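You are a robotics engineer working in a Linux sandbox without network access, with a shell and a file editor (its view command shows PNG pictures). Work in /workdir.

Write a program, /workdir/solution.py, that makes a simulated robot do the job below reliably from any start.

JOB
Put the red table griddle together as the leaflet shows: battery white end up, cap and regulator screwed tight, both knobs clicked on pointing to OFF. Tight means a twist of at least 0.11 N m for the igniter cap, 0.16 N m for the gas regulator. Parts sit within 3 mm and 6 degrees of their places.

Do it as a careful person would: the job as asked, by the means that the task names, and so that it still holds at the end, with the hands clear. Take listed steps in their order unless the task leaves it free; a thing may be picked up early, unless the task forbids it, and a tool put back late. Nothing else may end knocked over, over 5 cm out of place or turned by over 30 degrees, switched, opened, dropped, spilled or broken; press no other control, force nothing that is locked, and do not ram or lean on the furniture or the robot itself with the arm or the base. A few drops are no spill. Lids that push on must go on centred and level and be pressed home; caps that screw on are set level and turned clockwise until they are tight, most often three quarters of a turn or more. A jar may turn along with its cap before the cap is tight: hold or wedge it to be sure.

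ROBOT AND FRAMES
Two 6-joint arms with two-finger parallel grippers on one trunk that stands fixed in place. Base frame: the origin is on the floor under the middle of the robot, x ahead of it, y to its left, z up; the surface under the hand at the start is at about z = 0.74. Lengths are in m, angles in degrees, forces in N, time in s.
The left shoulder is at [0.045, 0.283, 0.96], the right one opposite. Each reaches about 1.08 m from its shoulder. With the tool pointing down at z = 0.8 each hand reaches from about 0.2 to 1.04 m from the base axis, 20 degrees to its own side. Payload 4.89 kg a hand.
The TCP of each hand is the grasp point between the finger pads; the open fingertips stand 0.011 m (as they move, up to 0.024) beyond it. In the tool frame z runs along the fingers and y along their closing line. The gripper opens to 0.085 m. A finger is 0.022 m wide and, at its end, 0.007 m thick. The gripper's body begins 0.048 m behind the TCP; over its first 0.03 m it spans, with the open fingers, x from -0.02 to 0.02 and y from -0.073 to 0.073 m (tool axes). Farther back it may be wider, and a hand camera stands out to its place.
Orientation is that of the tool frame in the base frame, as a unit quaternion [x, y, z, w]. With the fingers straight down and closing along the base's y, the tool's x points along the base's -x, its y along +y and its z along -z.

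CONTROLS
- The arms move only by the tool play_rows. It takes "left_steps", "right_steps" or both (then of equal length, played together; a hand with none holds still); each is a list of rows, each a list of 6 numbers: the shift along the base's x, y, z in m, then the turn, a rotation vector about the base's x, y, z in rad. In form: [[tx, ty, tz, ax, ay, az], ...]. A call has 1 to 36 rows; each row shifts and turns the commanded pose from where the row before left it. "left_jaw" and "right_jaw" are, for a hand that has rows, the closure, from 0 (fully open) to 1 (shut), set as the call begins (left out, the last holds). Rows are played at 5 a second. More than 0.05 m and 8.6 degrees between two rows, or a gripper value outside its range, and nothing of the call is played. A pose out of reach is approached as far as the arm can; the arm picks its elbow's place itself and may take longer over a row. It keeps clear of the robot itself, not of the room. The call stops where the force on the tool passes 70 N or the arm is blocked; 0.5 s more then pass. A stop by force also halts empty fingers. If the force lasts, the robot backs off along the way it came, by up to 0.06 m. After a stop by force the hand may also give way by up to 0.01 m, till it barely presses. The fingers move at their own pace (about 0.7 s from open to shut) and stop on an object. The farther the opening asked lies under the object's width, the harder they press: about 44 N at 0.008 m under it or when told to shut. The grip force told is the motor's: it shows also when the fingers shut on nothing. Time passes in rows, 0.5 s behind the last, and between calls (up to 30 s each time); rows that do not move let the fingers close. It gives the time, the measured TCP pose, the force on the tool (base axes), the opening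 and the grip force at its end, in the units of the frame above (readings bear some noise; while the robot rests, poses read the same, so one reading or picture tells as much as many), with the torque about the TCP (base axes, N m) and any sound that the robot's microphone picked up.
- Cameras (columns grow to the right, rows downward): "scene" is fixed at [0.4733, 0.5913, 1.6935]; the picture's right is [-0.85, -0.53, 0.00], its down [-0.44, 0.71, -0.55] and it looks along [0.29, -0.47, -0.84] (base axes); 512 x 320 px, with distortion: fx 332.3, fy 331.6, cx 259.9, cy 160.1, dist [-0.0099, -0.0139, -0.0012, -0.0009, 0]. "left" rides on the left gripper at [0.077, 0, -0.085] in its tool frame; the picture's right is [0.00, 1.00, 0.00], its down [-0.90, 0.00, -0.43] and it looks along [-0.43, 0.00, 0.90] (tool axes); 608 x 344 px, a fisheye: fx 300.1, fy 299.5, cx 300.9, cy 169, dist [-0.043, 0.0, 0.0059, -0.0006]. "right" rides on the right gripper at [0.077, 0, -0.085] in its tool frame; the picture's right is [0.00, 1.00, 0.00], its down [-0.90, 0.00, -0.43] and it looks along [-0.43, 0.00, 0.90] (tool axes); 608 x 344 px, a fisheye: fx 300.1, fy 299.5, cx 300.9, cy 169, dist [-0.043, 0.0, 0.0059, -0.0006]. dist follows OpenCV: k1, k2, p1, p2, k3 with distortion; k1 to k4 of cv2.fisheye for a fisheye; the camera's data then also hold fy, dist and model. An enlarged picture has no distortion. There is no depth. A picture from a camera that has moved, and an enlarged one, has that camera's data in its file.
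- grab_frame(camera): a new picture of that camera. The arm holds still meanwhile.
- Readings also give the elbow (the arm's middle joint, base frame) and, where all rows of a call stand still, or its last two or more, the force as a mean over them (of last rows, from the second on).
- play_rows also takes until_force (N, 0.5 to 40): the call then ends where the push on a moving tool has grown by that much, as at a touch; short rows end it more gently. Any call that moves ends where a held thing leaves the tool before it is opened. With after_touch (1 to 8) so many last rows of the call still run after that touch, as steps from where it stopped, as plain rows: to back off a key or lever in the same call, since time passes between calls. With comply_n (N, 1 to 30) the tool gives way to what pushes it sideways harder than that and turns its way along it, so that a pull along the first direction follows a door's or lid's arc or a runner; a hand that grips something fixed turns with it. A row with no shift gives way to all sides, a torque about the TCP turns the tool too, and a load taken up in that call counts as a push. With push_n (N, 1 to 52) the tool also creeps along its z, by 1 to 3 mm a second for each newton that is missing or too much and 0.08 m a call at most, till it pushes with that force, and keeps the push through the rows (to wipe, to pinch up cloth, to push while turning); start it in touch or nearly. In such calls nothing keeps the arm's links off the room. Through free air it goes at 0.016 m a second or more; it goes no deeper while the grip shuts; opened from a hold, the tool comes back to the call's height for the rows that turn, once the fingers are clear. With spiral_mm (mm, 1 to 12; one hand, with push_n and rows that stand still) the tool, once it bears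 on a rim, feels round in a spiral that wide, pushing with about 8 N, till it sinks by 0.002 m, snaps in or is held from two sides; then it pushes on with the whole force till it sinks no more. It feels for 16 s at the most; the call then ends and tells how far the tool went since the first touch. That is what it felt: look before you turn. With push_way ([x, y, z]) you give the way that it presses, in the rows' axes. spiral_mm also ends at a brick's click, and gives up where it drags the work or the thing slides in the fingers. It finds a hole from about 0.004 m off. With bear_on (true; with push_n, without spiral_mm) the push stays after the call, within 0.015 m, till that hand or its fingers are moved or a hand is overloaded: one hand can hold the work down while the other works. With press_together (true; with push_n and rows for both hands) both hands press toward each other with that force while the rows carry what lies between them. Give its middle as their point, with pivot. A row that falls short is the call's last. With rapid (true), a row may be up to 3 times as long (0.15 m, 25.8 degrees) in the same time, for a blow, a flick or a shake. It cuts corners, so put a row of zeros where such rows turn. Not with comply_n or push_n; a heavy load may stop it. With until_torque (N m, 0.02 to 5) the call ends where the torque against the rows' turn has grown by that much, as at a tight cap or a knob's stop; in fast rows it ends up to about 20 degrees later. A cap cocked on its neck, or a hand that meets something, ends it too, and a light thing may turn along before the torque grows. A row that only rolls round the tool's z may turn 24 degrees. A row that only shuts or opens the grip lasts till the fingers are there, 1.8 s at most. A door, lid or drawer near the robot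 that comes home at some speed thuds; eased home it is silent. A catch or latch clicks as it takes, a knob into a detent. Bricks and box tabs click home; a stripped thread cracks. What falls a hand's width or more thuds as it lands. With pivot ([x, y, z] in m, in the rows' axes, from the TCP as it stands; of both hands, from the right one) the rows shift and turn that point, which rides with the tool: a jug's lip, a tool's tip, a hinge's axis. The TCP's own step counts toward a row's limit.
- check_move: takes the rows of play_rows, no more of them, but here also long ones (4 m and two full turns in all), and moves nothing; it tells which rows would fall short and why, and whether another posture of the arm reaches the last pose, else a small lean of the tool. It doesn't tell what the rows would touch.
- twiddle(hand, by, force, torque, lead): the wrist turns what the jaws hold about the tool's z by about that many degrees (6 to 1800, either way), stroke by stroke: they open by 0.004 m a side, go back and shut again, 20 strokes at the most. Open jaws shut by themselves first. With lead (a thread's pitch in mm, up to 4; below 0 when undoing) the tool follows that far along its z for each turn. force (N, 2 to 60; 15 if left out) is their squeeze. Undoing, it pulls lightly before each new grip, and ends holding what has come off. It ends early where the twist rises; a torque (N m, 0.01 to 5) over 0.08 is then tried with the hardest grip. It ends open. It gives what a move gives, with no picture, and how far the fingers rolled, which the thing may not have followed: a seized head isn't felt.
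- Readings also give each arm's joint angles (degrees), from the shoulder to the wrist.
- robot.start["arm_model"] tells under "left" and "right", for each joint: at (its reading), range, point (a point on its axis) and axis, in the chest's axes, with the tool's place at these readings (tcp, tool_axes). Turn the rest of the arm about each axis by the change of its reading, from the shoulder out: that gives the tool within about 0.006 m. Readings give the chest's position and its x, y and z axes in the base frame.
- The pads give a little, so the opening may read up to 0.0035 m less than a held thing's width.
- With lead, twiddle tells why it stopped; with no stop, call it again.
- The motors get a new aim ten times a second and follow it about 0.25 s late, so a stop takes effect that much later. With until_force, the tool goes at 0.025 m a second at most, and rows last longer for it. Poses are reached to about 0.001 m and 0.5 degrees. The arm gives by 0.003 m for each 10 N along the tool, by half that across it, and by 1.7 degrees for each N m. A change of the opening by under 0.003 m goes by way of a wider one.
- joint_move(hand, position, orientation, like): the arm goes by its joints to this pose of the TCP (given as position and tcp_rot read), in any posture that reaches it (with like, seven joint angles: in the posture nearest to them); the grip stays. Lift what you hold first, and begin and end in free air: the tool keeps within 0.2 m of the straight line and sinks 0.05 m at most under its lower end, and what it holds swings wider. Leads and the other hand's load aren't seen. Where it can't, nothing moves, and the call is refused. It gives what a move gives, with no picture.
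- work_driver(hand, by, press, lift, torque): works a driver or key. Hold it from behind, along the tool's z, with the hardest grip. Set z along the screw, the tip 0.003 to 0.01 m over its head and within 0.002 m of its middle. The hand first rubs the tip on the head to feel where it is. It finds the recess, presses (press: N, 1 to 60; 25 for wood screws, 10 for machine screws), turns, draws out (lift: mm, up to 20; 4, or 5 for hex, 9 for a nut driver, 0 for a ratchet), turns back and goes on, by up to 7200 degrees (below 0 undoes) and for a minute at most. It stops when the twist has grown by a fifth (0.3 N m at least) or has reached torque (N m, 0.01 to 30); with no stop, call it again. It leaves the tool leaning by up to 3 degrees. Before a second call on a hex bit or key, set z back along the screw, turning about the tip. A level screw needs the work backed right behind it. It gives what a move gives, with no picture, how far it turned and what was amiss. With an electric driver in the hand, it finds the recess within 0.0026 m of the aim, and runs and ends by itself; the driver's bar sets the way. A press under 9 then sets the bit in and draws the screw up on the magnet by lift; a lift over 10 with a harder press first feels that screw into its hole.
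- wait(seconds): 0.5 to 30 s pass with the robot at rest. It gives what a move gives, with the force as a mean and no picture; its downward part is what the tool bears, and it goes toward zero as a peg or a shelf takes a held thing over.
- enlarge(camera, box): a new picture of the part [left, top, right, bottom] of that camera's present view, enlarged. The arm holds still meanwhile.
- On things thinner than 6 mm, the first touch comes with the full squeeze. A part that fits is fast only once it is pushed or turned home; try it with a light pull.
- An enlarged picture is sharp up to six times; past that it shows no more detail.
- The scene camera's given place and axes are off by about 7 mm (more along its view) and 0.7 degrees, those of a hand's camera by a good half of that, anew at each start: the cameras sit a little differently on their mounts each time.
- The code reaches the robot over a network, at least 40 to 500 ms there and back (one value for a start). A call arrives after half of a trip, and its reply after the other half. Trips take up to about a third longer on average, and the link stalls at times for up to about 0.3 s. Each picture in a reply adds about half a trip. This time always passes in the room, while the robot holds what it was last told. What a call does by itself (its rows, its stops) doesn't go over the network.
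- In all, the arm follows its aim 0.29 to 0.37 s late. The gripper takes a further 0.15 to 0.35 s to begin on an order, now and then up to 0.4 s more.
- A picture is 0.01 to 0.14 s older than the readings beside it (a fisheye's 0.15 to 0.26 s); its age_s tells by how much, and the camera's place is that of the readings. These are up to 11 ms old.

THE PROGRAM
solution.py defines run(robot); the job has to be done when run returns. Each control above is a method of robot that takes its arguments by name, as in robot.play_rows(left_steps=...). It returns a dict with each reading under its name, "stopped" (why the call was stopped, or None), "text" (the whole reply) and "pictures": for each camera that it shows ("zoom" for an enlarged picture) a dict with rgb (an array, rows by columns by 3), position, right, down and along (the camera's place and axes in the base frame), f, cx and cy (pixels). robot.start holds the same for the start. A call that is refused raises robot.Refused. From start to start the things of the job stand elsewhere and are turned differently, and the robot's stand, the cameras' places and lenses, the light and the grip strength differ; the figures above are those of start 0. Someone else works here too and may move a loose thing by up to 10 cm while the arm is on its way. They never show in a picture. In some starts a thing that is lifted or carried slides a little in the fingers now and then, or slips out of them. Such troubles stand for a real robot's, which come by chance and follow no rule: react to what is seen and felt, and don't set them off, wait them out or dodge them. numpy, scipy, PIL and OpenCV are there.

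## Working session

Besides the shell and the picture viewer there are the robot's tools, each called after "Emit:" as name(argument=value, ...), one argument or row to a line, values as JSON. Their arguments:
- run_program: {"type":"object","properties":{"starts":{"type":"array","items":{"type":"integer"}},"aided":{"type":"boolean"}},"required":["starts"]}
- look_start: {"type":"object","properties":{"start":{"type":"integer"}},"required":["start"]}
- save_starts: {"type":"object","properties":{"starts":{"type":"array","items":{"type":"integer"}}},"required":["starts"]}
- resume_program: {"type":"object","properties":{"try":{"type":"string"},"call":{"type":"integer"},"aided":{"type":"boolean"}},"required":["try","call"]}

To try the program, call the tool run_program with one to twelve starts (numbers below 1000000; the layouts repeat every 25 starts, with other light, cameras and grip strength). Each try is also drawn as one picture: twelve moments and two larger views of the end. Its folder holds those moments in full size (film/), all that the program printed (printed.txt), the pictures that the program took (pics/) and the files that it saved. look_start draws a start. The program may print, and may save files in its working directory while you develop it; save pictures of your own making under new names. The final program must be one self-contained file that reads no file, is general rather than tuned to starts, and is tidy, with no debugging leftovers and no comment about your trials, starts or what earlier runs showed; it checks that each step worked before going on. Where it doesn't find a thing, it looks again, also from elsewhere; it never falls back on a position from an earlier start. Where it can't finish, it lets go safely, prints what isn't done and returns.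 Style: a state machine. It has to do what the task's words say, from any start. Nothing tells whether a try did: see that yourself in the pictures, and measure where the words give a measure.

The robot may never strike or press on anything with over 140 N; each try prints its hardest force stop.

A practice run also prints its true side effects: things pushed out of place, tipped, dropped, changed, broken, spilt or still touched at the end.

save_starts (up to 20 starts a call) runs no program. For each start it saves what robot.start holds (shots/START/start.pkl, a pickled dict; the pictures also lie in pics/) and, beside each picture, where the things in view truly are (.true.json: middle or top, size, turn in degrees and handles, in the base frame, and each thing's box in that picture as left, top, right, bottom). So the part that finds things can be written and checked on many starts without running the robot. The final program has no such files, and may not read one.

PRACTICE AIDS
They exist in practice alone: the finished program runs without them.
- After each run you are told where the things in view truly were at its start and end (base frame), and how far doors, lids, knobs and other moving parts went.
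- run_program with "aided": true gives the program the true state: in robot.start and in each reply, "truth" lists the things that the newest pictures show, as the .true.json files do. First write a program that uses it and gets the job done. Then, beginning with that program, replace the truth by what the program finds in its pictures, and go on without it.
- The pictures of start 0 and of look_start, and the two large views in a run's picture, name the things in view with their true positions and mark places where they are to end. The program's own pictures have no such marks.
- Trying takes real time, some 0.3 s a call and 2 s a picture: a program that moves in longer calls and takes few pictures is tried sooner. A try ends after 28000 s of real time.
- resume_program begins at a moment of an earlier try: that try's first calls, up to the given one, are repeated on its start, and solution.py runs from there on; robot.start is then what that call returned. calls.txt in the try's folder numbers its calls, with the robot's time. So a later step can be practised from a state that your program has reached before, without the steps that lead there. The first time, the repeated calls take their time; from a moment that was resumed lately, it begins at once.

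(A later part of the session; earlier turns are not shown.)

```bash
cd /workdir/dev; cat src/d_hand.py src/f_plans.py
```

```text
# ---------------------------------------------------------------- the arms

WIDE_BOX, NEAR_BOX = [131, 2, 471, 342], [186, 110, 416, 340]
STILL = [0.0] * 6


class Trouble(Exception):
    """A step did not work."""


def heading(tool):
    """The turn of the closing line about the upright."""
    return np.degrees(np.arctan2(-tool[..., 0, 1], tool[..., 1, 1]))


def raised(pose, height):
    return shift(z=height) @ pose


def withdrawn(tool, height):
    """The tool raised along the faces of its pads."""
    way = UP - tool[2, 1] * tool[:3, 1]
    return shift(*way * height / way[2]) @ tool


def swing_and_twist(tool):
    """The lean of a tool as a rotation vector, and its turn about the upright without that lean."""
    swing = unit(np.cross(tool[:3, 2], UP)) * angle(tool[:3, 2], -UP)
    return np.r_[swing[:2], heading(turn(*-swing) @ tool)]


def between(start, end, share):
    """A pose on the way; the twist never passes the wrist's end stop."""
    x, y, twist = (1 - share) * swing_and_twist(start) + share * swing_and_twist(end)
    return shift(*((1 - share) * start + share * end)[:3, 3]) @ turn(x, y) @ turn(z=twist) @ DOWN


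def rows_between(start, end, step):
    swing = sum(norm(rotvec(between(start, end, share + 0.25) @ inv(between(start, end, share))))
                for share in (0, 0.25, 0.5, 0.75))
    count = int(max(norm(end[:3, 3] - start[:3, 3]) / step, swing / min(7, 0.3 * step))) + 1
    poses = [between(start, end, share) for share in np.linspace(0, 1, count + 1)]
    return [np.r_[(b - a)[:3, 3] / 1000, np.radians(rotvec(b @ inv(a)))].tolist() for a, b in zip(poses, poses[1:])]


def in_step(rows, arm):
    """The rows for a point that lies at arm from the TCP and moves with the tool."""
    for row in rows:
        swung = moved(turn(*np.degrees(row[3:])), arm)
        yield np.r_[row[:3] + (swung - arm) / 1000, row[3:]]
        arm = swung


class Hand:
    """One arm with its gripper and camera. Its pose is the reading, corrected by the last picture's place."""

    def __init__(self, robot, side, sounds):
        self.robot, self.side, self.sounds = robot, side, sounds
        self.sign = 1 if side == 'left' else -1
        axes = np.array(robot.start['chest axes']).T
        self.shoulder = 1000 * (axes @ robot.start['arm_model'][side]['point'][0] + robot.start['chest position'])
        self.mount, self.tint, self.bias = CAMERA, None, np.eye(4)
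        self.partner = self.span = None     # the other hand and its pose on this one, while both carry one thing
        self.read(robot.start)
        self.home = shift(540, 560 * self.sign, TABLE_TOP + 300) @ DOWN

    def read(self, reply):
        self.reading = np.eye(4)
        self.reading[:3, :3] = Rotation.from_quat(reply[self.side + '_tcp_rot']).as_matrix()
        self.reading[:3, 3] = 1000 * np.array(reply[self.side + '_position'])
        self.opening = 1000 * reply[self.side + '_gripper_width']
        self.force, self.moment = np.array(reply[self.side + '_wrist_force']), 1000 * np.array(reply[self.side + '_moment'])
        self.stopped, self.text = reply['stopped'] or '', reply['text']
        if self.partner:
            self.partner.read(reply)

    def call(self, control, **options):
        """Runs a control, and notes the snap of a knob that clicks on and the pop of one that comes loose."""
        reply = control(**options)
        self.sounds += re.findall('snap|pop', ' '.join(re.findall('heard: .*', reply['text'])))
        return reply

    @property
    def pose(self):
        return self.bias @ self.reading

    def reaches(self, tools):
        """Whether the arm gets to these poses without stretching out or meeting the wrist's end stop."""
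        wrist = tools[..., :3, 3] - 242 * tools[..., :3, 2] - self.shoulder
        out = np.maximum(norm(wrist[..., :2], axis=-1), 134)
        pan = np.arctan2(wrist[..., 1], wrist[..., 0]) + self.sign * np.arcsin(133.7 / out)
        ahead = np.stack([np.cos(pan), np.sin(pan), 0 * pan], -1)
        wrist = wrist - 100 * unit(np.cross(tools[..., :3, 2], np.cross(UP, ahead)))
        roll = np.maximum(np.abs(heading(tools) - np.degrees(pan)), np.abs(heading(tools)))
        return (out > 330) & (np.hypot((wrist * ahead).sum(-1), wrist[..., 2]) < 808) & (roll < 160)

    def drawn_in(self, tool):
        """The pose, moved toward the shoulder as far as the reach needs."""
        inward = unit((self.shoulder - tool[:3, 3]) * [1, 1, 0])
        return next(filter(self.reaches, (shift(*way * inward) @ tool for way in range(0, 60, 3))), tool)

    def leaning(self, point, yaw, offset, leans):
        """The pose at an offset from a point, pointing down and leaning outward as the reach needs; or None."""
        tool = shift(*point) @ turn(z=yaw) @ DOWN @ shift(*offset)
        outward = np.cross(unit((point - self.shoulder) * [1, 1, 0]), UP)
        return next(filter(self.reaches, (about(point, np.r_[0, 0, 0, lean * outward]) @ tool for lean in leans)), None)

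    def pair(self, partner):
        self.partner, self.span = partner, partner and inv(self.pose) @ partner.pose

    def play(self, rows, opening=None, catch_up=STILL, **options):
        """Plays rows. A partner keeps in step, and adds catch_up to each of its own."""
        if opening is not None:
            options[self.side + '_jaw'] = float(np.clip(1 - opening / 85, 0, 1))
        for part in np.array_split(rows, (len(rows) + 35) // 36):
            options[self.side + '_steps'] = part.tolist()
            if self.partner:
                alongside = in_step(part, (self.partner.pose - self.pose)[:3, 3])
                options[self.partner.side + '_steps'] = np.add(list(alongside), catch_up).tolist()
            self.read(self.call(self.robot.play_rows, **options))
            if self.stopped:
                break

    def move(self, *poses, step=45.0, **options):
        """Goes through the poses, halting at each; tells whether it got to the end."""
        rows = []
        for start, end in zip((self.pose,) + poses, poses):
            rows += [STILL] * bool(rows) + rows_between(start, end, step)
        self.play(rows, catch_up=np.r_[self.ways_left(self.pose)[-1] / 1000 / len(rows), 0, 0, 0], **options)
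        return not self.stopped

    def ways_left(self, pose):
        """The shifts that this hand and its partner lack, for this one to be at a pose; they keep their distance."""
        ways = [(pose - self.pose)[:3, 3]]
        if self.partner:
            way, along = (pose @ self.span - self.partner.pose)[:3, 3], unit((self.partner.pose - self.pose)[:3, 3])
            ways.append(way + (ways[0] - way) @ along * along)
        return np.array(ways)

    def height_over(self, pose):
        return -self.ways_left(pose)[:, 2].min()

    def go(self, *poses, **options):
        allowed = 8 if self.move(*poses, **options) else 3
        if norm((self.pose - poses[-1])[:3, 3]) > allowed:
            raise Trouble(f'the {self.side} hand fell short: {self.stopped or "out of reach"}')

    def settle(self, pose, within):
        """Makes up for the arm's scatter."""
        for _ in range(4):
            ways = self.ways_left(pose)
            if norm(ways[:, :2], axis=1).max() < within and np.abs(ways[:, 2]).max() < 1.5:
                break
            self.go(pose)

    def bear_down(self, push, rows=[STILL] * 4, **options):
        self.play(rows, push_n=push, push_way=[0, 0, -1], **options)

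    def leverage(self, point):
        """The level way from a point to where the tool's load bears, times that load."""
        return np.cross(UP, self.moment + np.cross(self.pose[:3, 3] - point, self.force))

    def set_jaws(self, opening):
        self.play([STILL], opening)

    def holds(self, width):
        return 'left the tool' not in self.stopped and all(
            abs(hand.opening - width) < min(3.5, 0.65 * width) for hand in (self, self.partner or self))

    def screw(self, by, **options):
        """Turns what lies between the fingers; gives how far they rolled."""
        self.read(self.call(self.robot.twiddle, hand=self.side, by=by, **options))
        return abs(float(re.search(r'fingers rolled: (\S+)', self.text)[1]))

    def picture(self, box):
        return self.call(self.robot.enlarge, camera=self.side, box=box)['pictures']['zoom']

    def look(self):
        view = View(self.picture(WIDE_BOX), self.mount, self.tint)
        self.tint, self.bias = view.tint, view.tool @ inv(self.reading)
        return view.among([(hand_shape(self.opening, False), view.tool, 0.7)])


# ---------------------------------------------------------------- choosing a hold

CARRY_HEIGHT = TABLE_TOP + 100
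MEETING = np.array([700, 0, TABLE_TOP + 200])
Purpose = enum.Enum('Purpose', 'SEAT STAGE PASS BRACE SLIDE DRAG')


@dataclass
class Stance:
    """A hand holding the part at one of its poses."""
    hand: Hand
    hold: Hold
    pose: np.ndarray
    cost: float = 0.0
    spare: float = 20.0     # how much wider than the part the jaws may be

    @property
    def tool(self):
        return self.pose @ self.hold.tool


@dataclass
class Plan:
    purpose: Purpose
    pick: Stance
    put: Stance
    then: 'Plan' = None     # how the other hand goes on

    @property
    def cost(self):
        return self.pick.cost + self.put.cost + (self.then.cost if self.then else 0)


def stances(hand, hold, poses, lean=47, slope=32, lift=True):
    """Those of the part's poses at which a hand reaches it with this hold, the least awkward first."""
    tools = poses @ hold.tool
    leans, slopes = np.degrees([np.arccos(np.clip(-tools[:, 2, 2], -1, 1)), np.arcsin(np.abs(tools[:, 2, 1]).clip(0, 1))])
    good = (leans < lean + 1) & (slopes < slope)
    if not good.any():
        return []
    tops = tools.copy()
    tops[:, 2, 3] += np.maximum(CARRY_HEIGHT - poses[:, 2, 3], 30) if lift else 50
    good &= hand.reaches(tools) & hand.reaches(tops)
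    costs = leans / 16 + slopes / 8 + np.abs(heading(tools) + 15 * hand.sign) / 60
    return [Stance(hand, hold, poses[i], costs[i]) for i in np.argsort(costs) if good[i]]


def detour(hand, pose):
    """The cost of using a hand at a pose: on the other's side of the table, or when it is cleared away."""
    return np.clip(hand.sign * (40 - pose[1, 3]) / 30, 0, 2) + 0.5 * (norm((hand.pose - hand.home)[:3, 3]) < 20)


def handy(hand, kind, pose):
    """Whether a hand reaches a part at a pose with a plain hold and little lean."""
    lean, poses = 0 if kind.lead else min(15, kind.lean / 1.5), pose @ np.array(kind.same)
    return any(stances(hand, hold, poses, lean, 3) for hold in kind.plain_holds)


def meeting(giver, first, second):
    """The part's pose between the arms at which two tools on it lean alike, each toward its own side."""
    up, left = -unit(first[:3, 2] + second[:3, 2]), giver.sign * unit(second[:3, 2] - first[:3, 2])
    pose = shift(*MEETING)
    pose[:3, :3] = [np.cross(left, up), left, up]
    return pose @ shift(*-(first + second)[:3, 3] / 2)


class Planner:
    """Finds the next move for a part that lies at a pose."""

    def __init__(self, world, hands, part, pose, lift=True):
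        self.world, self.hands, self.part, self.kind, self.pose, self.lift = world, hands, part, part.kind, pose, lift
        poses = pose @ np.array(self.kind.same)
        picks = (stances(hand, hold, poses, slope=48, lift=lift) for hand in hands for hold in self.kind.holds)
        self.picks = [options for options in picks if options]
        for stance in itertools.chain(*self.picks):
            stance.cost += stance.hold.cost + detour(stance.hand, pose)
        self.pick = lru_cache(None)(lambda index: self.clearest(self.picks[index], (20, 14, 9, 6)))

    def clearest(self, options, spares, fits=lambda pose: True):
        """The best of the stances in which the hand is clear of everything, or None."""
        best = None
        for stance in options:
            hold = stance.hold
            if best and best.cost <= stance.cost:
                break
            if self.world.gap(hand_shape(hold.width, False), stance.tool, self.part) < 0.8 or not fits(stance.pose):
                continue
            for spare in (10, 7) if hold.flat else spares:
                shape, cost = hand_shape(hold.width + spare), stance.cost + max(spares[0] - spare, 0) / 8
                if (not best or cost < best.cost) and shape.lowest(stance.tool) > TABLE_TOP + 0.8:
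                    gap = min(self.world.gaps(shape, stance.tool, [self.part], 5))
                    if gap > 0.8 and (not best or cost + (5 - gap) / 2 < best.cost):
                        best = replace(stance, cost=cost + (5 - gap) / 2, spare=spare)
        return best

    def move(self, purpose, goals, lean=47, fits=lambda pose: True):
        """The best way for one hand to take the part to one of the poses goals(hold), or None."""
        options, best, least = [], None, np.inf
        for index, (first, *_) in enumerate(self.picks):
            poses = np.reshape(goals(first.hold), (-1, 4, 4))
            puts = stances(first.hand, first.hold, poses, lean, lift=self.lift)
            if puts:
                options.append((first.cost + puts[0].cost, index, puts))
        for bound, index, puts in sorted(options):
            pick = bound < least and self.pick(index)
            put = pick and pick.cost + puts[0].cost < least and self.clearest(puts, (9,), fits)
            if put and pick.cost + put.cost < least:
                best, least = Plan(purpose, pick, put), pick.cost + put.cost
        return best

    def after(self, plan):
        return Planner(self.world, self.hands, self.part, plan.put.pose)

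    def seats(self):
        return raised(self.world.seat(self.part), self.kind.rest) @ np.array(self.kind.same)

    def seat(self):
        seats = self.seats()
        return self.move(Purpose.SEAT, lambda hold: seats, self.kind.lean)

    def seat_together(self):
        """The right hand and then the left take a heavy part on opposite sides of its middle."""
        planners = {hand.side: Planner(self.world, [hand], self.part, self.pose) for hand in self.hands}
        plans, seats = [], self.seats()
        for x, y, z in {hold.point for hold in self.kind.holds if hold.point[1] > 0}:
            lead = planners['left'].move(Purpose.SEAT, lambda hold: seats if hold.point == (x, y, z) else [])
            brace = planners['right'].move(Purpose.BRACE, lambda hold: seats if hold.point == (-x, -y, z) else [])
            if lead and brace:
                plans.append(replace(brace, then=lead))
        return min(plans, key=attrgetter('cost'), default=None)

    def stage(self, upright, go_on):
        """A move to a free spot on the table from which go_on finds the way."""
        for spot in self.world.free_spots(self.part):
            turns = shift(*spot, TABLE_TOP) @ np.array(ROUND)[:, None]
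            plan = self.move(Purpose.STAGE, lambda hold: turns @ self.kind.rests(hold, upright),
                             fits=lambda pose: self.world.room(self.part, pose) > 12)
            if plan and go_on(self.after(plan)):
                return plan
        return None

    def hand_over(self):
        """A way in which one hand picks up a long part and the other takes it over and seats it."""
        plans = []
        for giver, taker in itertools.permutations(self.hands) if self.part.shape.radius > 60 else ():
            order = sorted((options[0].cost, index) for index, options in enumerate(self.picks)
                           if options[0].hand is giver)
            picks = list(itertools.islice(filter(None, (self.pick(index) for _, index in order)), 12))
            if not picks:
                continue
            puts = filter(None, (stances(taker, hold, self.seats()) for hold in self.kind.holds))
            puts = sorted(puts, key=lambda options: options[0].cost + options[0].hold.cost)
            puts = list(itertools.islice(filter(None, (self.clearest(options, (9,)) for options in puts)), 24))
            for pick, put, same in itertools.product(picks, puts, self.kind.same):
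                first, second = pick.hold.tool, same @ put.hold.tool
                if 40 < angle(first[:3, 2], second[:3, 2]) < 125:
                    pose = meeting(giver, first, second)
                    give, take = Stance(giver, pick.hold, pose), Stance(taker, put.hold, pose @ same)
                    if giver.reaches(give.tool) and taker.reaches(take.tool):
                        plans.append(Plan(Purpose.PASS, pick, give, Plan(Purpose.SEAT, take, put)))
        plans.sort(key=lambda plan: plan.pick.cost + plan.then.put.cost + plan.then.put.hold.cost)
        return next((plan for plan in plans if self.apart(plan.put, plan.then.pick)), None)

    @staticmethod
    def apart(give, take):
        first, second = (hand_shape(stance.hold.width + stance.spare) for stance in (give, take))
        return all(clearance(first, give.tool, second, take.tool @ shift(z=-back), 10) > 7 for back in (0, 20, 40))

    def presses(self):
        """The stances in which shut fingers bear on the part's middle, the least awkward first."""
        middle, options = moved(self.pose, self.part.shape.centre), []
        for hand, yaw, lean in itertools.product(self.hands, (0, -45, 45, -90, 90), (0, 15, 35)):
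            tool = hand.leaning(middle + 6 * UP, yaw, (0, 0, -fingertip(0)), [lean])
            if tool is not None:
                hold = Hold(tuple(self.part.shape.centre), inv(self.pose) @ tool, turn(), 0, 0, False)
                options.append(Stance(hand, hold, self.pose, lean / 16 + abs(yaw) / 60 + detour(hand, self.pose)))
        return sorted(options, key=attrgetter('cost'))

    def drags(self, yaw, presses):
        """The plans for drawing a sheet straight along by a fingertip, to each place where it then lies flat."""
        world, part, planned = self.world, self.part, 1

        def margins(pose):
            return np.array([world.room(part, pose), part.shape.distance(pose, world.clutter).min(initial=30)])

        def clear(press, way):
            return press.hand.reaches(way @ press.tool) and world.gap(hand_shape(0), way @ press.tool, part, within=4) > 2

        least = np.minimum(margins(self.pose), (0, 25)) - 2.5
        ways = (shift(*moved(turn(z=yaw), (length, 0, 0))) for length in range(0, 341, 20))
        ways = list(itertools.takewhile(lambda way: (margins(way @ self.pose) > least).all(), ways))
        for press in itertools.takewhile(lambda _: planned < len(ways), presses):
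            for way in list(itertools.takewhile(partial(clear, press), ways))[planned:]:
                goal, planned = world.laid_flat(part, way @ self.pose), planned + 1
                room = world.room(part, goal)
                if room > -0.5:
                    cost = planned / 3 - room / 5 + norm(moved(goal, part.shape.centre)[:2] - MEETING[:2]) / 60
                    yield Plan(Purpose.DRAG, press, replace(press, pose=goal, cost=cost))

    def drag(self, legs):
        """The first of up to so many drags after which a sheet can be picked up, or None."""
        presses = self.presses()
        ways = [way for yaw in range(0, 360, 15) if (way := list(self.drags(yaw, presses)))]
        for plan in sorted(itertools.chain(*ways), key=attrgetter('cost')):
            after = self.after(plan)
            if any(map(after.pick, range(len(after.picks)))):
                return plan
        ends = [way[-1] for way in sorted(ways, key=len, reverse=True)[:8 * (legs > 1)]]
        return next((plan for plan in ends if self.after(plan).drag(legs - 1)), None)

    def short_way(self):
        return self.seat() or self.stage(True, Planner.seat) or self.hand_over()

    def any_way(self):
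        if self.kind.heavy:
            return self.seat_together()
        return self.short_way() or self.stage(False, Planner.short_way) or (self.drag(2) if self.kind.sheet else None)
```

```bash
cd /workdir/dev; cat src/e_things.py
```

```text
# ---------------------------------------------------------------- the parts and their places

ROUND = [turn(z=yaw) for yaw in range(-180, 180, 15)]
HALF_TURNS = [turn(), turn(z=180)]
NUDGES = [shift(*way) for way in grid(steps(4, 1), steps(4, 1))]
TILTS = (0, -8, 8, -15, 15, -23, 23, -32, 32, -45, 45)
ALL_TILTS = sorted({quarter + tilt for quarter in (-180, -90, 0, 90) for tilt in TILTS})


@dataclass(frozen=True, eq=False)
class Hold:
    """One way to pinch a part."""
    point: tuple        # where the part is pinched
    tool: np.ndarray    # the tool's pose in the part's frame
    frame: np.ndarray   # a turn in the part's frame that brings y onto the closing line
    width: float
    cost: float
    flat: bool          # the part is so thin that the fingertips must touch what it lies on


def pinches(points, width, depths, frames=(turn(),), tilts=TILTS, cost=0.0):
    """Holds from above in each frame, tilted about the closing line. The fingertips go a depth past a point."""
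    holds = []
    for (rank, depth), tilt in itertools.product(enumerate(depths), tilts):
        slant = np.radians(abs((tilt + 45) % 90 - 45))
        tool = DOWN @ turn(y=tilt) @ shift(z=(depth - 11 * np.sin(slant)) / np.cos(slant) - fingertip(width))
        holds += [Hold(point, shift(*point) @ frame @ tool, frame, width, cost + rank + place / 3, depth == 0)
                  for (place, point), frame in itertools.product(enumerate(points), frames)]
    return holds


def perches(depth, *feet):
    """A part in its seat, on top of it, and with one end down and the other end on top."""
    poses = [turn(), shift(z=depth)]
    for foot in (sign * np.r_[foot, 0] for foot in feet for sign in (1, -1)):
        slope = depth / 2 * foot / (foot @ foot)
        poses.append(about(foot, np.r_[-depth * slope, np.degrees(np.cross(UP, slope))]))
    return poses


@dataclass(frozen=True, eq=False)
class Kind:
    name: str
    shape: Shape
    holds: list = ()
    same: list = (turn(),)      # the motions that leave the thing as it is
    wobbles: list = (turn(),)   # how it may sit amiss in its seat or holder
    round: bool = False         # its outline is the same all round its z
    sheet: bool = False         # it is thin, and the fingers' camera sees it edge-on
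    lean: float = 45.0          # how far the hand may lean at the seat
    entry: float = 0.0          # how far over its seat the part may first touch
    rest: float = 0.0           # how far over its seat it comes to bear
    slop: float = 2.0           # how much higher than that it may be let go
    touch: float = 4.0          # the force that tells that it bears, in N
    spiral: tuple = ()          # the half axes of a gentle spiral, if the robot's own would turn it in the fingers
    heavy: bool = False         # it takes both hands
    clicks: bool = False        # it is fast only once it has clicked on
    lead: float = 0.0           # the pitch of its thread
    twist: float = 0.0          # the twist that it is tightened with, in N m

    def steady(self, turns):
        """Those of the turns in which the thing stays put, as poses on the spot at the origin."""
        corners = [moved(pose, self.shape.corners) for pose in turns]
        return np.reshape([shift(*-moved(pose, self.shape.centre)[:2], -points[:, 2].min()) @ pose
                           for pose, points in zip(turns, corners)
                           if np.ptp(points[:, 2]) < 4 * np.ptp(points, axis=0).min()], (-1, 4, 4))

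    def rests(self, hold, upright):
        """How the thing can be put down, upright or else on its side, with the closing line of a hold level."""
        turns = [turn(y=tilt) @ inv(hold.frame) for tilt in (-90, 0, 90, 180)]
        return self.steady([turn()] if upright else [pose for pose in turns if abs(pose[2, 2]) < 0.01])

    @cached_property
    def faces(self):
        """The different ways in which the thing can lie level."""
        turns = [turn(), turn(x=180), turn(y=90), turn(y=-90), turn(x=90), turn(x=-90)]
        return self.steady([pose for i, pose in enumerate(turns) if not any(
            np.allclose(pose[2, :3], (other @ same)[2, :3])
            for other in turns[:i] for same in (ROUND if self.round else self.same))])

    @cached_property
    def plain_holds(self):
        """The first choice of holds, from above and with a level closing line; the straightest first."""
        holds = [hold for hold in self.holds if hold.cost == 0 and hold.tool[2, 2] < -0.9 and abs(hold.tool[2, 1]) < 0.05]
        return sorted(holds, key=lambda hold: hold.tool[2, 2])


def guard_kind(name, length):
    places = (0, -25, 25, -45, 45)
    holds = (pinches([(0, y, 46) for y in places], 3, [6.5], [turn(z=90)])
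             + pinches([(0, y, 26) for y in places], 52, [5], [turn(y=90) @ turn(z=90)], cost=2)
             + pinches([(0, y, 26) for y in places], 52, [0], [turn(y=90) @ turn(z=90)], [0], cost=3))
    same = [half @ flip for half in HALF_TURNS for flip in (turn(), shift(z=52) @ DOWN)]
    wobbles = [turn(y=lean) @ perch for lean in steps(6, 1) for perch in perches(21.3, (0, length / 2))]
    return Kind(name, guard_shape(length), holds, same, wobbles, sheet=True, lean=15, entry=26, slop=7,
                touch=2.5, spiral=(1.2, 2))


BODY = Kind('body', body_shape(), pinches([(-88.5, 0, 62)], 3, [8], [turn(z=90), turn(z=-90)], [0]))
BLOCK = Kind('guard block', BLOCK_SHAPE)
HOLDER = Kind('battery holder', HOLDER_SHAPE)
BURNER = Kind('burner tube', BURNER_SHAPE,
              pinches([(0, 0, 9), (-25, 0, 9), (25, 0, 9)], 18, [6.8, 4.5],
                      [turn(x=roll) @ half for roll in [-5, 5, *range(-180, 180, 10)] for half in HALF_TURNS]),
              wobbles=perches(9, (72, 0)), entry=9.5)
BATTERY = Kind('battery', BATTERY_SHAPE,
               pinches([(0, 0, 41), (0, 0, 25)], 14, [9, 5.5], tilts=ALL_TILTS)
               + pinches([(0, 0, 25), (-7, 0, 25), (7, 0, 25)], 50, [5.5], [turn(x=90), turn(x=-90)], cost=4),
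               ROUND, [turn(*lean) for lean in grid(steps(6, 1), steps(6, 1))], round=True, entry=42, rest=13)
CAP = Kind('igniter cap', CAP_SHAPE, pinches([(0, 0, 10)], 28, [6, 3], tilts=ALL_TILTS),
           ROUND, round=True, entry=18, rest=4.5, lead=2, twist=0.22)
REGULATOR = Kind('gas regulator', REGULATOR_SHAPE, pinches([(0, 0, 28)], 36, [8, 4], tilts=ALL_TILTS),
                 ROUND, round=True, entry=12, rest=7, lead=1.5, twist=0.3)
KNOB = Kind('knob', KNOB_SHAPE, pinches([(0, 0, 10)], 36, [6.5], ROUND, ALL_TILTS),
            round=True, lean=15, entry=12, clicks=True)
LONG_GUARD, SHORT_GUARD = guard_kind('long guard', 180), guard_kind('short guard', 120)
CUP = Kind('drip cup', CUP_SHAPE,
           pinches([(0, -24.4, 34), (6, -24.4, 34)], 3, [8], [turn(x=2.5) @ half for half in HALF_TURNS])
           + pinches([(0, 0, 30), (0, 0, 20)], 51, [8], tilts=ALL_TILTS, cost=1)
           + pinches([(0, 0, 30), (0, 0, 20)], 45, [8], [turn(z=90)], ALL_TILTS, cost=1),
           HALF_TURNS, entry=13, slop=2.5)
PLATE = Kind('cooking plate', plate_shape(),
             pinches([(x, y, 29) for x in (0, -25, 25, -50, 50) for y in (136.3, -136.3)], 3.6, [8], HALF_TURNS)
             + pinches([(88.1, 0, 29)], 3.6, [8], [turn(z=90), turn(z=-90)]),
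             wobbles=perches(14, (72, 0), (0, 122)), entry=19, slop=9, spiral=(2.8, 2.8), heavy=True)


class Thing:
    """A thing that lies by itself, or one that rides on a base: a holder, the body or a hand."""

    def __init__(self, kind, seat=None, base=None, local=None):
        self.kind, self.shape, self.seat = kind, kind.shape, seat
        self.base, self.local = base, local
        self.home, self.done, self.attempts, self.rolled = None, False, 0, 0.0

    @property
    def pose(self):
        if self.base is None:
            return self.local
        return None if self.base.pose is None else self.base.pose @ self.local

    @property
    def centre(self):
        return moved(self.pose, self.shape.centre)

    @property
    def fallen(self):
        return self.pose[2, 2] < 0.999 or self.pose[2, 3] > TABLE_TOP + 4

    def put(self, pose, base=None):
        self.base, self.local = base, pose if base is None else inv(base.pose) @ pose

    def points(self):
        return moved(self.pose, self.shape.hull)


def leaflet(holder, block):
    """The parts in the leaflet's order, each with its seat on the body."""
    return [
        Thing(BURNER, shift(0, 60, 33.7)),
        Thing(BURNER, shift(0, -60, 33.7)),
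        Thing(BATTERY, shift(-133, 110, 16), holder, shift(z=6)),
        Thing(CAP, shift(-133, 110, 48)),
        Thing(REGULATOR, shift(-133, -110, 50)),
        Thing(KNOB, shift(-133, 43, 48)),
        Thing(KNOB, shift(-133, -43, 48)),
        Thing(LONG_GUARD, shift(95.7, 35, 34), block, shift(40, 0, 6)),
        Thing(SHORT_GUARD, shift(0, -145.7, 34) @ turn(z=90), block, shift(0, 0, 6)),
        Thing(SHORT_GUARD, shift(0, 145.7, 34) @ turn(z=90), block, shift(-40, 0, 6)),
        Thing(CUP, shift(118, -102.1, 25)),
        Thing(PLATE, shift(z=68))]


# ---------------------------------------------------------------- where things are

def cells(points, size):
    return np.round(points[:, :2] / size) @ [1, 1000]


def squared(kind, pose):
    """The same place of a round thing, spun so that its y is level."""
    return pose @ turn(z=np.degrees(np.arctan2(pose[2, 1], pose[2, 0]))) if kind.round else pose


def pointed(kind, pose, views):
    """A knob's pose turned to where its pointer is seen; any other pose as it is."""
    turns = [turned for view in views if kind is KNOB and (turned := pointer_turn(view, pose)) is not None]
    return pose @ turn(z=np.median(turns)) if turns else pose


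def credible(merit, pose, expected):
    """A poor match counts only right where the thing was expected."""
    return merit > np.interp(norm((pose - expected)[:3, 3]), (2.5, 4, 15), (FAINT, LIKELY, 0.74))


def misfit(kind, pose, seat):
    """How far a part is from its seat, in mm and in degrees."""
    apart = norm(moved(pose, kind.shape.centre) - moved(seat, kind.shape.centre))
    if kind.same is ROUND:
        return apart, angle(pose[:3, 2], seat[:3, 2])
    return apart, min(norm(rotvec(inv(seat @ same) @ pose)) for same in kind.same)


class World:
    """Where the things are, as far as the pictures have shown. The views of a list are all of one hand."""

    def __init__(self):
        self.body, self.block, self.holder = Thing(BODY), Thing(BLOCK), Thing(HOLDER)
        self.parts = leaflet(self.holder, self.block)
        self.plate, self.things = self.parts[-1], [self.body, self.block, self.holder] + self.parts
        self.table, self.clutter = np.zeros((0, 2), np.float32), np.zeros((0, 3))
        self.surveyed = False

    def riders(self, base):
        return [thing for thing in self.parts if thing.base is base]

    def known(self, *but):
        return [thing for thing in self.things if thing.pose is not None and thing not in but]

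    def loose(self):
        """What lies by itself, the things that are easiest to tell first."""
        order = [BODY, PLATE, BLOCK, HOLDER, CAP, BATTERY, BURNER, KNOB, REGULATOR, CUP, LONG_GUARD, SHORT_GUARD]
        return sorted((thing for thing in self.things if thing.base is None), key=lambda thing: order.index(thing.kind))

    def seat(self, part):
        return self.body.pose @ part.seat

    def slots(self, thing):
        """The places on the holders and the body into which a thing fits, and which no other takes."""
        places = [(self.body, part.seat) for part in self.parts if part.kind is thing.kind] + [
            (part.base, part.local) for part in leaflet(self.holder, self.block) if part.kind is thing.kind and part.base]
        poses = [base.pose @ local for base, local in places if base.pose is not None]
        return [pose for pose in poses if all(norm((other.pose - pose)[:3, 3]) > 10 for other in self.known(thing)
                                              if other.kind is thing.kind)]

    def slotted(self, thing, middles):
        """Whether a thing with its middle at each of these points is about in a slot."""
        slots = np.reshape([moved(slot, thing.shape.centre) for slot in self.slots(thing)], (-1, 3))
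        return (norm(middles[:, None] - slots, axis=2) < 8).any(1)

    def sort_twins(self, part):
        """If a like part that is still to do lies at the part's seat, the two change names."""
        for twin in self.known(part):
            if twin.kind is part.kind and not twin.done and misfit(part.kind, twin.pose, self.seat(part))[0] < 25:
                (part.base, part.local), (twin.base, twin.local) = (twin.base, twin.local), (part.base, part.local)

    def push(self, sled, way):
        """Shifts a thing along the table, with what has fallen onto it."""
        load = [thing for thing in self.known(sled) if thing.base is None and thing.shape.lowest(thing.pose) > TABLE_TOP + 8
                and clearance(sled.shape, sled.pose, thing.shape, thing.pose) < 4]
        for thing in [sled] + load:
            thing.put(shift(*way) @ thing.pose)

    def sits(self, part, pose):
        apart, askew = misfit(part.kind, pose, self.seat(part))
        return apart < 2.8 and askew < 5.5

    def gaps(self, shape, pose, but, within):
        return [within] + [clearance(shape, pose, thing.shape, thing.pose, within) for thing in self.known(*but)]

    def gap(self, shape, pose, *but, within=8.0):
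        """The least gap from a shape to the table top and the things."""
        return min(shape.lowest(pose) - TABLE_TOP, *self.gaps(shape, pose, but, within))

    def room(self, thing, pose):
        """How far a thing that rests at a pose stays from the table's edge and the other things."""
        return min(depth_in(self.table, moved(pose, thing.shape.corners)).min(),
                   *self.gaps(thing.shape, pose, [thing, *self.riders(thing)], 20))

    def top_along(self, start, end, radius, *but):
        """The height of the highest thing within radius of a level path."""
        points = np.vstack([np.zeros((0, 3))] + [thing.points() for thing in self.known(*but)])
        way, to = (end - start)[:2], points[:, :2] - start[:2]
        off = norm(to - np.clip(to @ way / (way @ way + 1e-9), 0, 1)[:, None] * way, axis=1)
        return points[off < radius, 2].max(initial=TABLE_TOP)

    def free_spots(self, part):
        """A few places on the table with room all round, those that are roomy and near both arms first."""
        spots = grid(np.arange(640, 900, 15), np.arange(-400, 600, 15), [TABLE_TOP + 15])
        room = np.min([depth_in(self.table, spots), norm(spots[:, None] - self.clutter, axis=2).min(1, initial=120)]
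                      + [thing.shape.distance(thing.pose, spots, 120) for thing in self.known(part)], 0)
        chosen = []
        for spot in spots[room > 45][np.argsort((norm(spots[:, :2] - [660, 0], axis=1) - 2.5 * room)[room > 45])]:
            if all(norm(spot - other) > 60 for other in chosen):
                chosen.append(spot)
        return [spot[:2] for spot in chosen[:6]]

    def add_table(self, view):
        self.table = cv2.convexHull(np.vstack([self.table, np.float32(view.bare_points(True)[:, :2])]))[:, 0]

    def note_clutter(self, views):
        """With all things known, what else hides the table has no part in the job."""
        views = self.sight(views)
        bare, hidden = (np.vstack([view.bare_points(table) for view in views]) for table in (True, False))
        _, first = np.unique(cells(hidden, 15), return_index=True)
        hidden = hidden[first[~np.isin(cells(hidden[first], 15), cells(bare, 15))]]
        gaps = np.min([thing.shape.distance(thing.pose, hidden, 40) for thing in self.known()], 0)
        self.clutter, self.surveyed = hidden[gaps >= 40], True

    def on_table(self, points):
        return (depth_in(self.table, points) > 0) & ~np.isin(cells(points, 15), cells(self.clutter, 15))

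    def sight(self, views, *but):
        return [view.among([(thing.shape, thing.pose, 1.0) for thing in self.known(*but)]) for view in views]

    def outlook(self, thing, views):
        """What to look for, a holder together with what it holds, and the views with all else as a backdrop."""
        riders = [] if thing is self.body else self.riders(thing)
        solids = [solid.placed(rider.local) for rider in riders for solid in rider.shape.solids]
        return Shape(thing.shape.solids + solids, 3) if riders else thing.shape, self.sight(views, thing, *riders)

    def shown(self, views, thing, pose):
        """How much the views would show of a thing at a pose; 1 is just enough."""
        match = Match(*self.outlook(thing, views), RESTING)
        return match.tally(pose[None], 0)[1, 0, 0] / match.due

    def confirm(self, thing, views, spread=RESTING):
        """Looks for a thing right where it is thought to be, or where it may have gone amiss on what it rides on."""
        if spread is RIDING:
            return self.confirm_slot(thing, views, thing.pose)
        match = Match(*self.outlook(thing, views), spread)
        return match.near(thing.pose, SURE, thing.kind.wobbles if thing.base else [turn()] if thing.fallen else NUDGES)

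    def confirm_slot(self, part, views, slot):
        match = Match(*self.outlook(part, views), SLOTTED if part.kind.sheet else RIDING, slot[:3, :3])
        return match.near(slot, 0, part.kind.wobbles)

    def confirm_held(self, part, views):
        """Looks for a part in the fingers, between which it may have slid down."""
        match = Match(*self.outlook(part, views), PINCHED, part.base.pose[:3, :3])
        pose = aligned_by_end(views[0], part.shape, part.pose) if part.kind.sheet else part.pose
        return match.near(pose, LIKELY + 0.05, [shift(*-slide * pose[2, :3]) for slide in range(15)])

    def seeds(self, kind, shape, views, tumbled):
        """Poses strewn over the places that show the shape's colours and that no known thing explains."""
        count, points = 24000 if tumbled else 9000, np.vstack([view.odd_points(shape) for view in views])
        points = points[self.on_table(points) & (tumbled | (points[:, 2] < TABLE_TOP + 1))]
        if not len(points):
            return []
        _, cell, crowd = np.unique(cells(points, shape.radius + 10), return_inverse=True, return_counts=True)
        weight = np.minimum(1, 100 / crowd[cell])
        points = points[RANDOM.choice(len(points), count, p=weight / weight.sum())]
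        poses = np.array([turn(z=yaw) for yaw in range(0, 360, 2)])[RANDOM.integers(0, 180, count)]
        if tumbled:
            lots = np.array_split(poses @ RANDOM.choice(kind.faces, count), 3)
            poses = np.vstack([jiggled(shape, lot, size, TUMBLED, np.eye(3)) for lot, size in zip(lots, (0, 6, 16))])
            points[:, 2] += RANDOM.choice([0, 0, 10, 25], count) * RANDOM.random(count)
        under = (RANDOM.choice(shape.hull, count) - shape.centre) * np.sqrt(RANDOM.random((count, 1)))
        poses = centred(shape, poses[:, :3, :3], points - (poses[:, :3, :3] @ under[..., None])[..., 0])
        poses[:, 2, 3] += points[:, 2] - shape.lowest(poses)
        return poses

    def hunt(self, thing, views, tumbled):
        """Looks for a thing, upright on the table or lying anyhow: all over the views, or round its pose if it has one."""
        shape, views = self.outlook(thing, views)
        views = [view.for_hunting(self.on_table) for view in views]
        match, finds = Match(shape, views, TUMBLED if tumbled else RESTING), []

        def allowed(poses):
            return self.vacant(thing, poses) * (plain_face(shape, views, poses) if thing.kind.sheet else 1)

        if thing.pose is not None:
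            starts = [(jiggled(shape, np.repeat(thing.pose[None], 2000, 0), 5, TUMBLED, np.eye(3)), 15)]
        else:
            starts = [(self.seeds(thing.kind, shape, views, tumbled), 80 if tumbled else 40)]
        for seeds, count in starts:
            finds += match.search(seeds, max(5, shape.radius / 6), count, allowed) if len(seeds) else []
        if thing.kind.sheet and len(seeds := along_lines(shape, views)):
            finds += match.search(seeds, 4, 30, allowed)
        finds = [(merit * allowed(pose[None])[0], pose) for merit, pose in finds]
        if tumbled and finds:
            level = self.level_finds(thing, best_of(finds)[1], views)
            finds += [(merit * allowed(pose[None])[0], pose) for merit, pose in level]
        return best_of((merit * self.possible(thing, pose), pose) for merit, pose in finds)

    def vacant(self, thing, poses):
        """Whether a thing at each pose is over the table, not inside a known thing and not the double of one."""
        shape, inner = thing.shape, np.ptp(thing.shape.corners, axis=0).min() / 2
        low, middles, high = (poses[:, :3] @ np.r_[shape.centre * [1, 1, share], 1] for share in (0.4, 1, 1.6))
        vacant = self.on_table(middles)
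        for other in self.known(thing, *self.riders(thing)):
            vacant &= other.shape.distance(other.pose, middles, 6) > min(inner, 9) - 4
            if other.shape.colours == shape.colours:
                vacant &= np.maximum(*(other.shape.distance(other.pose, marks, 6) for marks in (low, high))) > 5
        return vacant | self.slotted(thing, middles)

    def possible(self, thing, pose):
        """Whether a thing at a pose is borne by something, and neither lies in anything nor passes through it."""
        middle, but = moved(pose, thing.shape.centre), [thing, *self.riders(thing)]
        arms = 0.85 * (moved(pose, thing.shape.corners) - middle)
        pierced = any((other.shape.cast(other.pose, middle + 1.5 * UP, unit(arms), 1.2)[0] < norm(arms, axis=1)).any()
                      for other in self.known(*but) * thing.kind.sheet)
        borne = abs(self.gap(thing.shape, pose, *but)) < 6
        return self.slotted(thing, middle[None])[0] or borne and not pierced and self.vacant(thing, pose[None])[0]

    def level_under(self, point, *but):
        """The height of what lies straight under a point."""
        depths = [thing.shape.cast(thing.pose, point, -UP[None])[0][0] for thing in self.known(*but)]
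        return max([TABLE_TOP] + [point[2] - depth for depth in depths])

    def laid_flat(self, sheet, pose):
        """The pose of a sheet once it has sunk onto what is under its middle."""
        middle = moved(pose, sheet.shape.centre)
        middle[2] = self.level_under(middle, sheet) + 1.5
        return centred(sheet.shape, (turn(z=heading(pose)) @ turn(y=90))[None, :3, :3], middle)[0]

    def level_finds(self, thing, near, views):
        """Finds near a pose in which the thing lies level on what is under it; they count a little more."""
        shape, match, finds = thing.shape, Match(thing.shape, views, RESTING), []
        centre = moved(near, shape.centre)
        for face in thing.kind.faces:
            seeds = centred(shape, np.array([(turn(z=yaw) @ face)[:3, :3] for yaw in range(0, 360, 5)]), centre)
            pose = raised(seeds[match.merits(seeds, 4).argmax()], 10)
            for _ in range(4):
                pose = raised(pose, -self.gap(shape, pose, thing, within=20))
            levels = [shape.lowest(pose), self.level_under(centre + 5 * UP, thing)]
            for level in levels[int(np.ptp(levels) < 1.5):]:
                seeds[:, 2, 3] += level - shape.lowest(seeds)
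                tried = jiggled(shape, np.repeat(seeds, 15, 0), 4, RESTING, np.eye(3))
                finds += [(merit + 0.03, pose) for merit, pose in match.search(tried, 4, 8)]
        return finds

    def place(self, thing, pose):
        """Takes a find. Where something else has moved a thing, its home goes with it."""
        if thing.home is None:
            thing.home = pose
        elif thing.pose is not None and norm((pose - thing.pose)[:3, 3]) > 15:
            thing.home = pose @ inv(thing.pose) @ thing.home
        thing.put(squared(thing.kind, pose) if thing.kind.same is ROUND else pose)

    def seek(self, thing, groups):
        """The best find of a thing whose place is unknown. A part that was seen before may have fallen."""
        fallen, best = self.surveyed and thing.seat is not None, (0.0, None)
        if len(thing.kind.steady([turn()])):
            best = best_of(self.hunt(thing, views, False) for views in groups)
        slotted = [self.confirm_slot(thing, views, slot) for slot in self.slots(thing) * fallen
                   for views in groups if self.shown(views, thing, slot) > 1 + 1.2 * thing.kind.sheet]
        best = best_of([best] + [find for find in slotted if find[0] > 0.72])
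        for enough in (0.93, SURE, SURE - 0.07) * fallen:
            if best[0] < enough:
                best = best_of([best] + [self.hunt(thing, views, True) for views in groups])
        return best

    def review(self, groups, least):
        """Forgets the loose things that are not where they were, and seeks all unknown ones; gives those still needed."""
        for thing in self.loose():
            showing = [views for views in groups if thing.pose is not None and self.shown(views, thing, thing.pose) > 1]
            if showing:
                anew = partial(self.hunt, tumbled=True) if thing.fallen else self.confirm
                merit, pose = best_of(anew(thing, views) for views in showing)
                if merit > LIKELY * thing.fallen and credible(merit, pose, thing.pose):
                    self.place(thing, pose)
                elif thing is not self.body or self.plate.pose is not None:     # a lost plate may lie on the body
                    thing.put(None)
        for thing in self.loose():
            if thing.pose is None:
                merit, pose = self.seek(thing, groups)
                if merit > least:
                    self.place(thing, pose)
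        return [thing for thing in self.loose()
                if thing.pose is None and (thing not in (self.block, self.holder) or self.riders(thing))]
```

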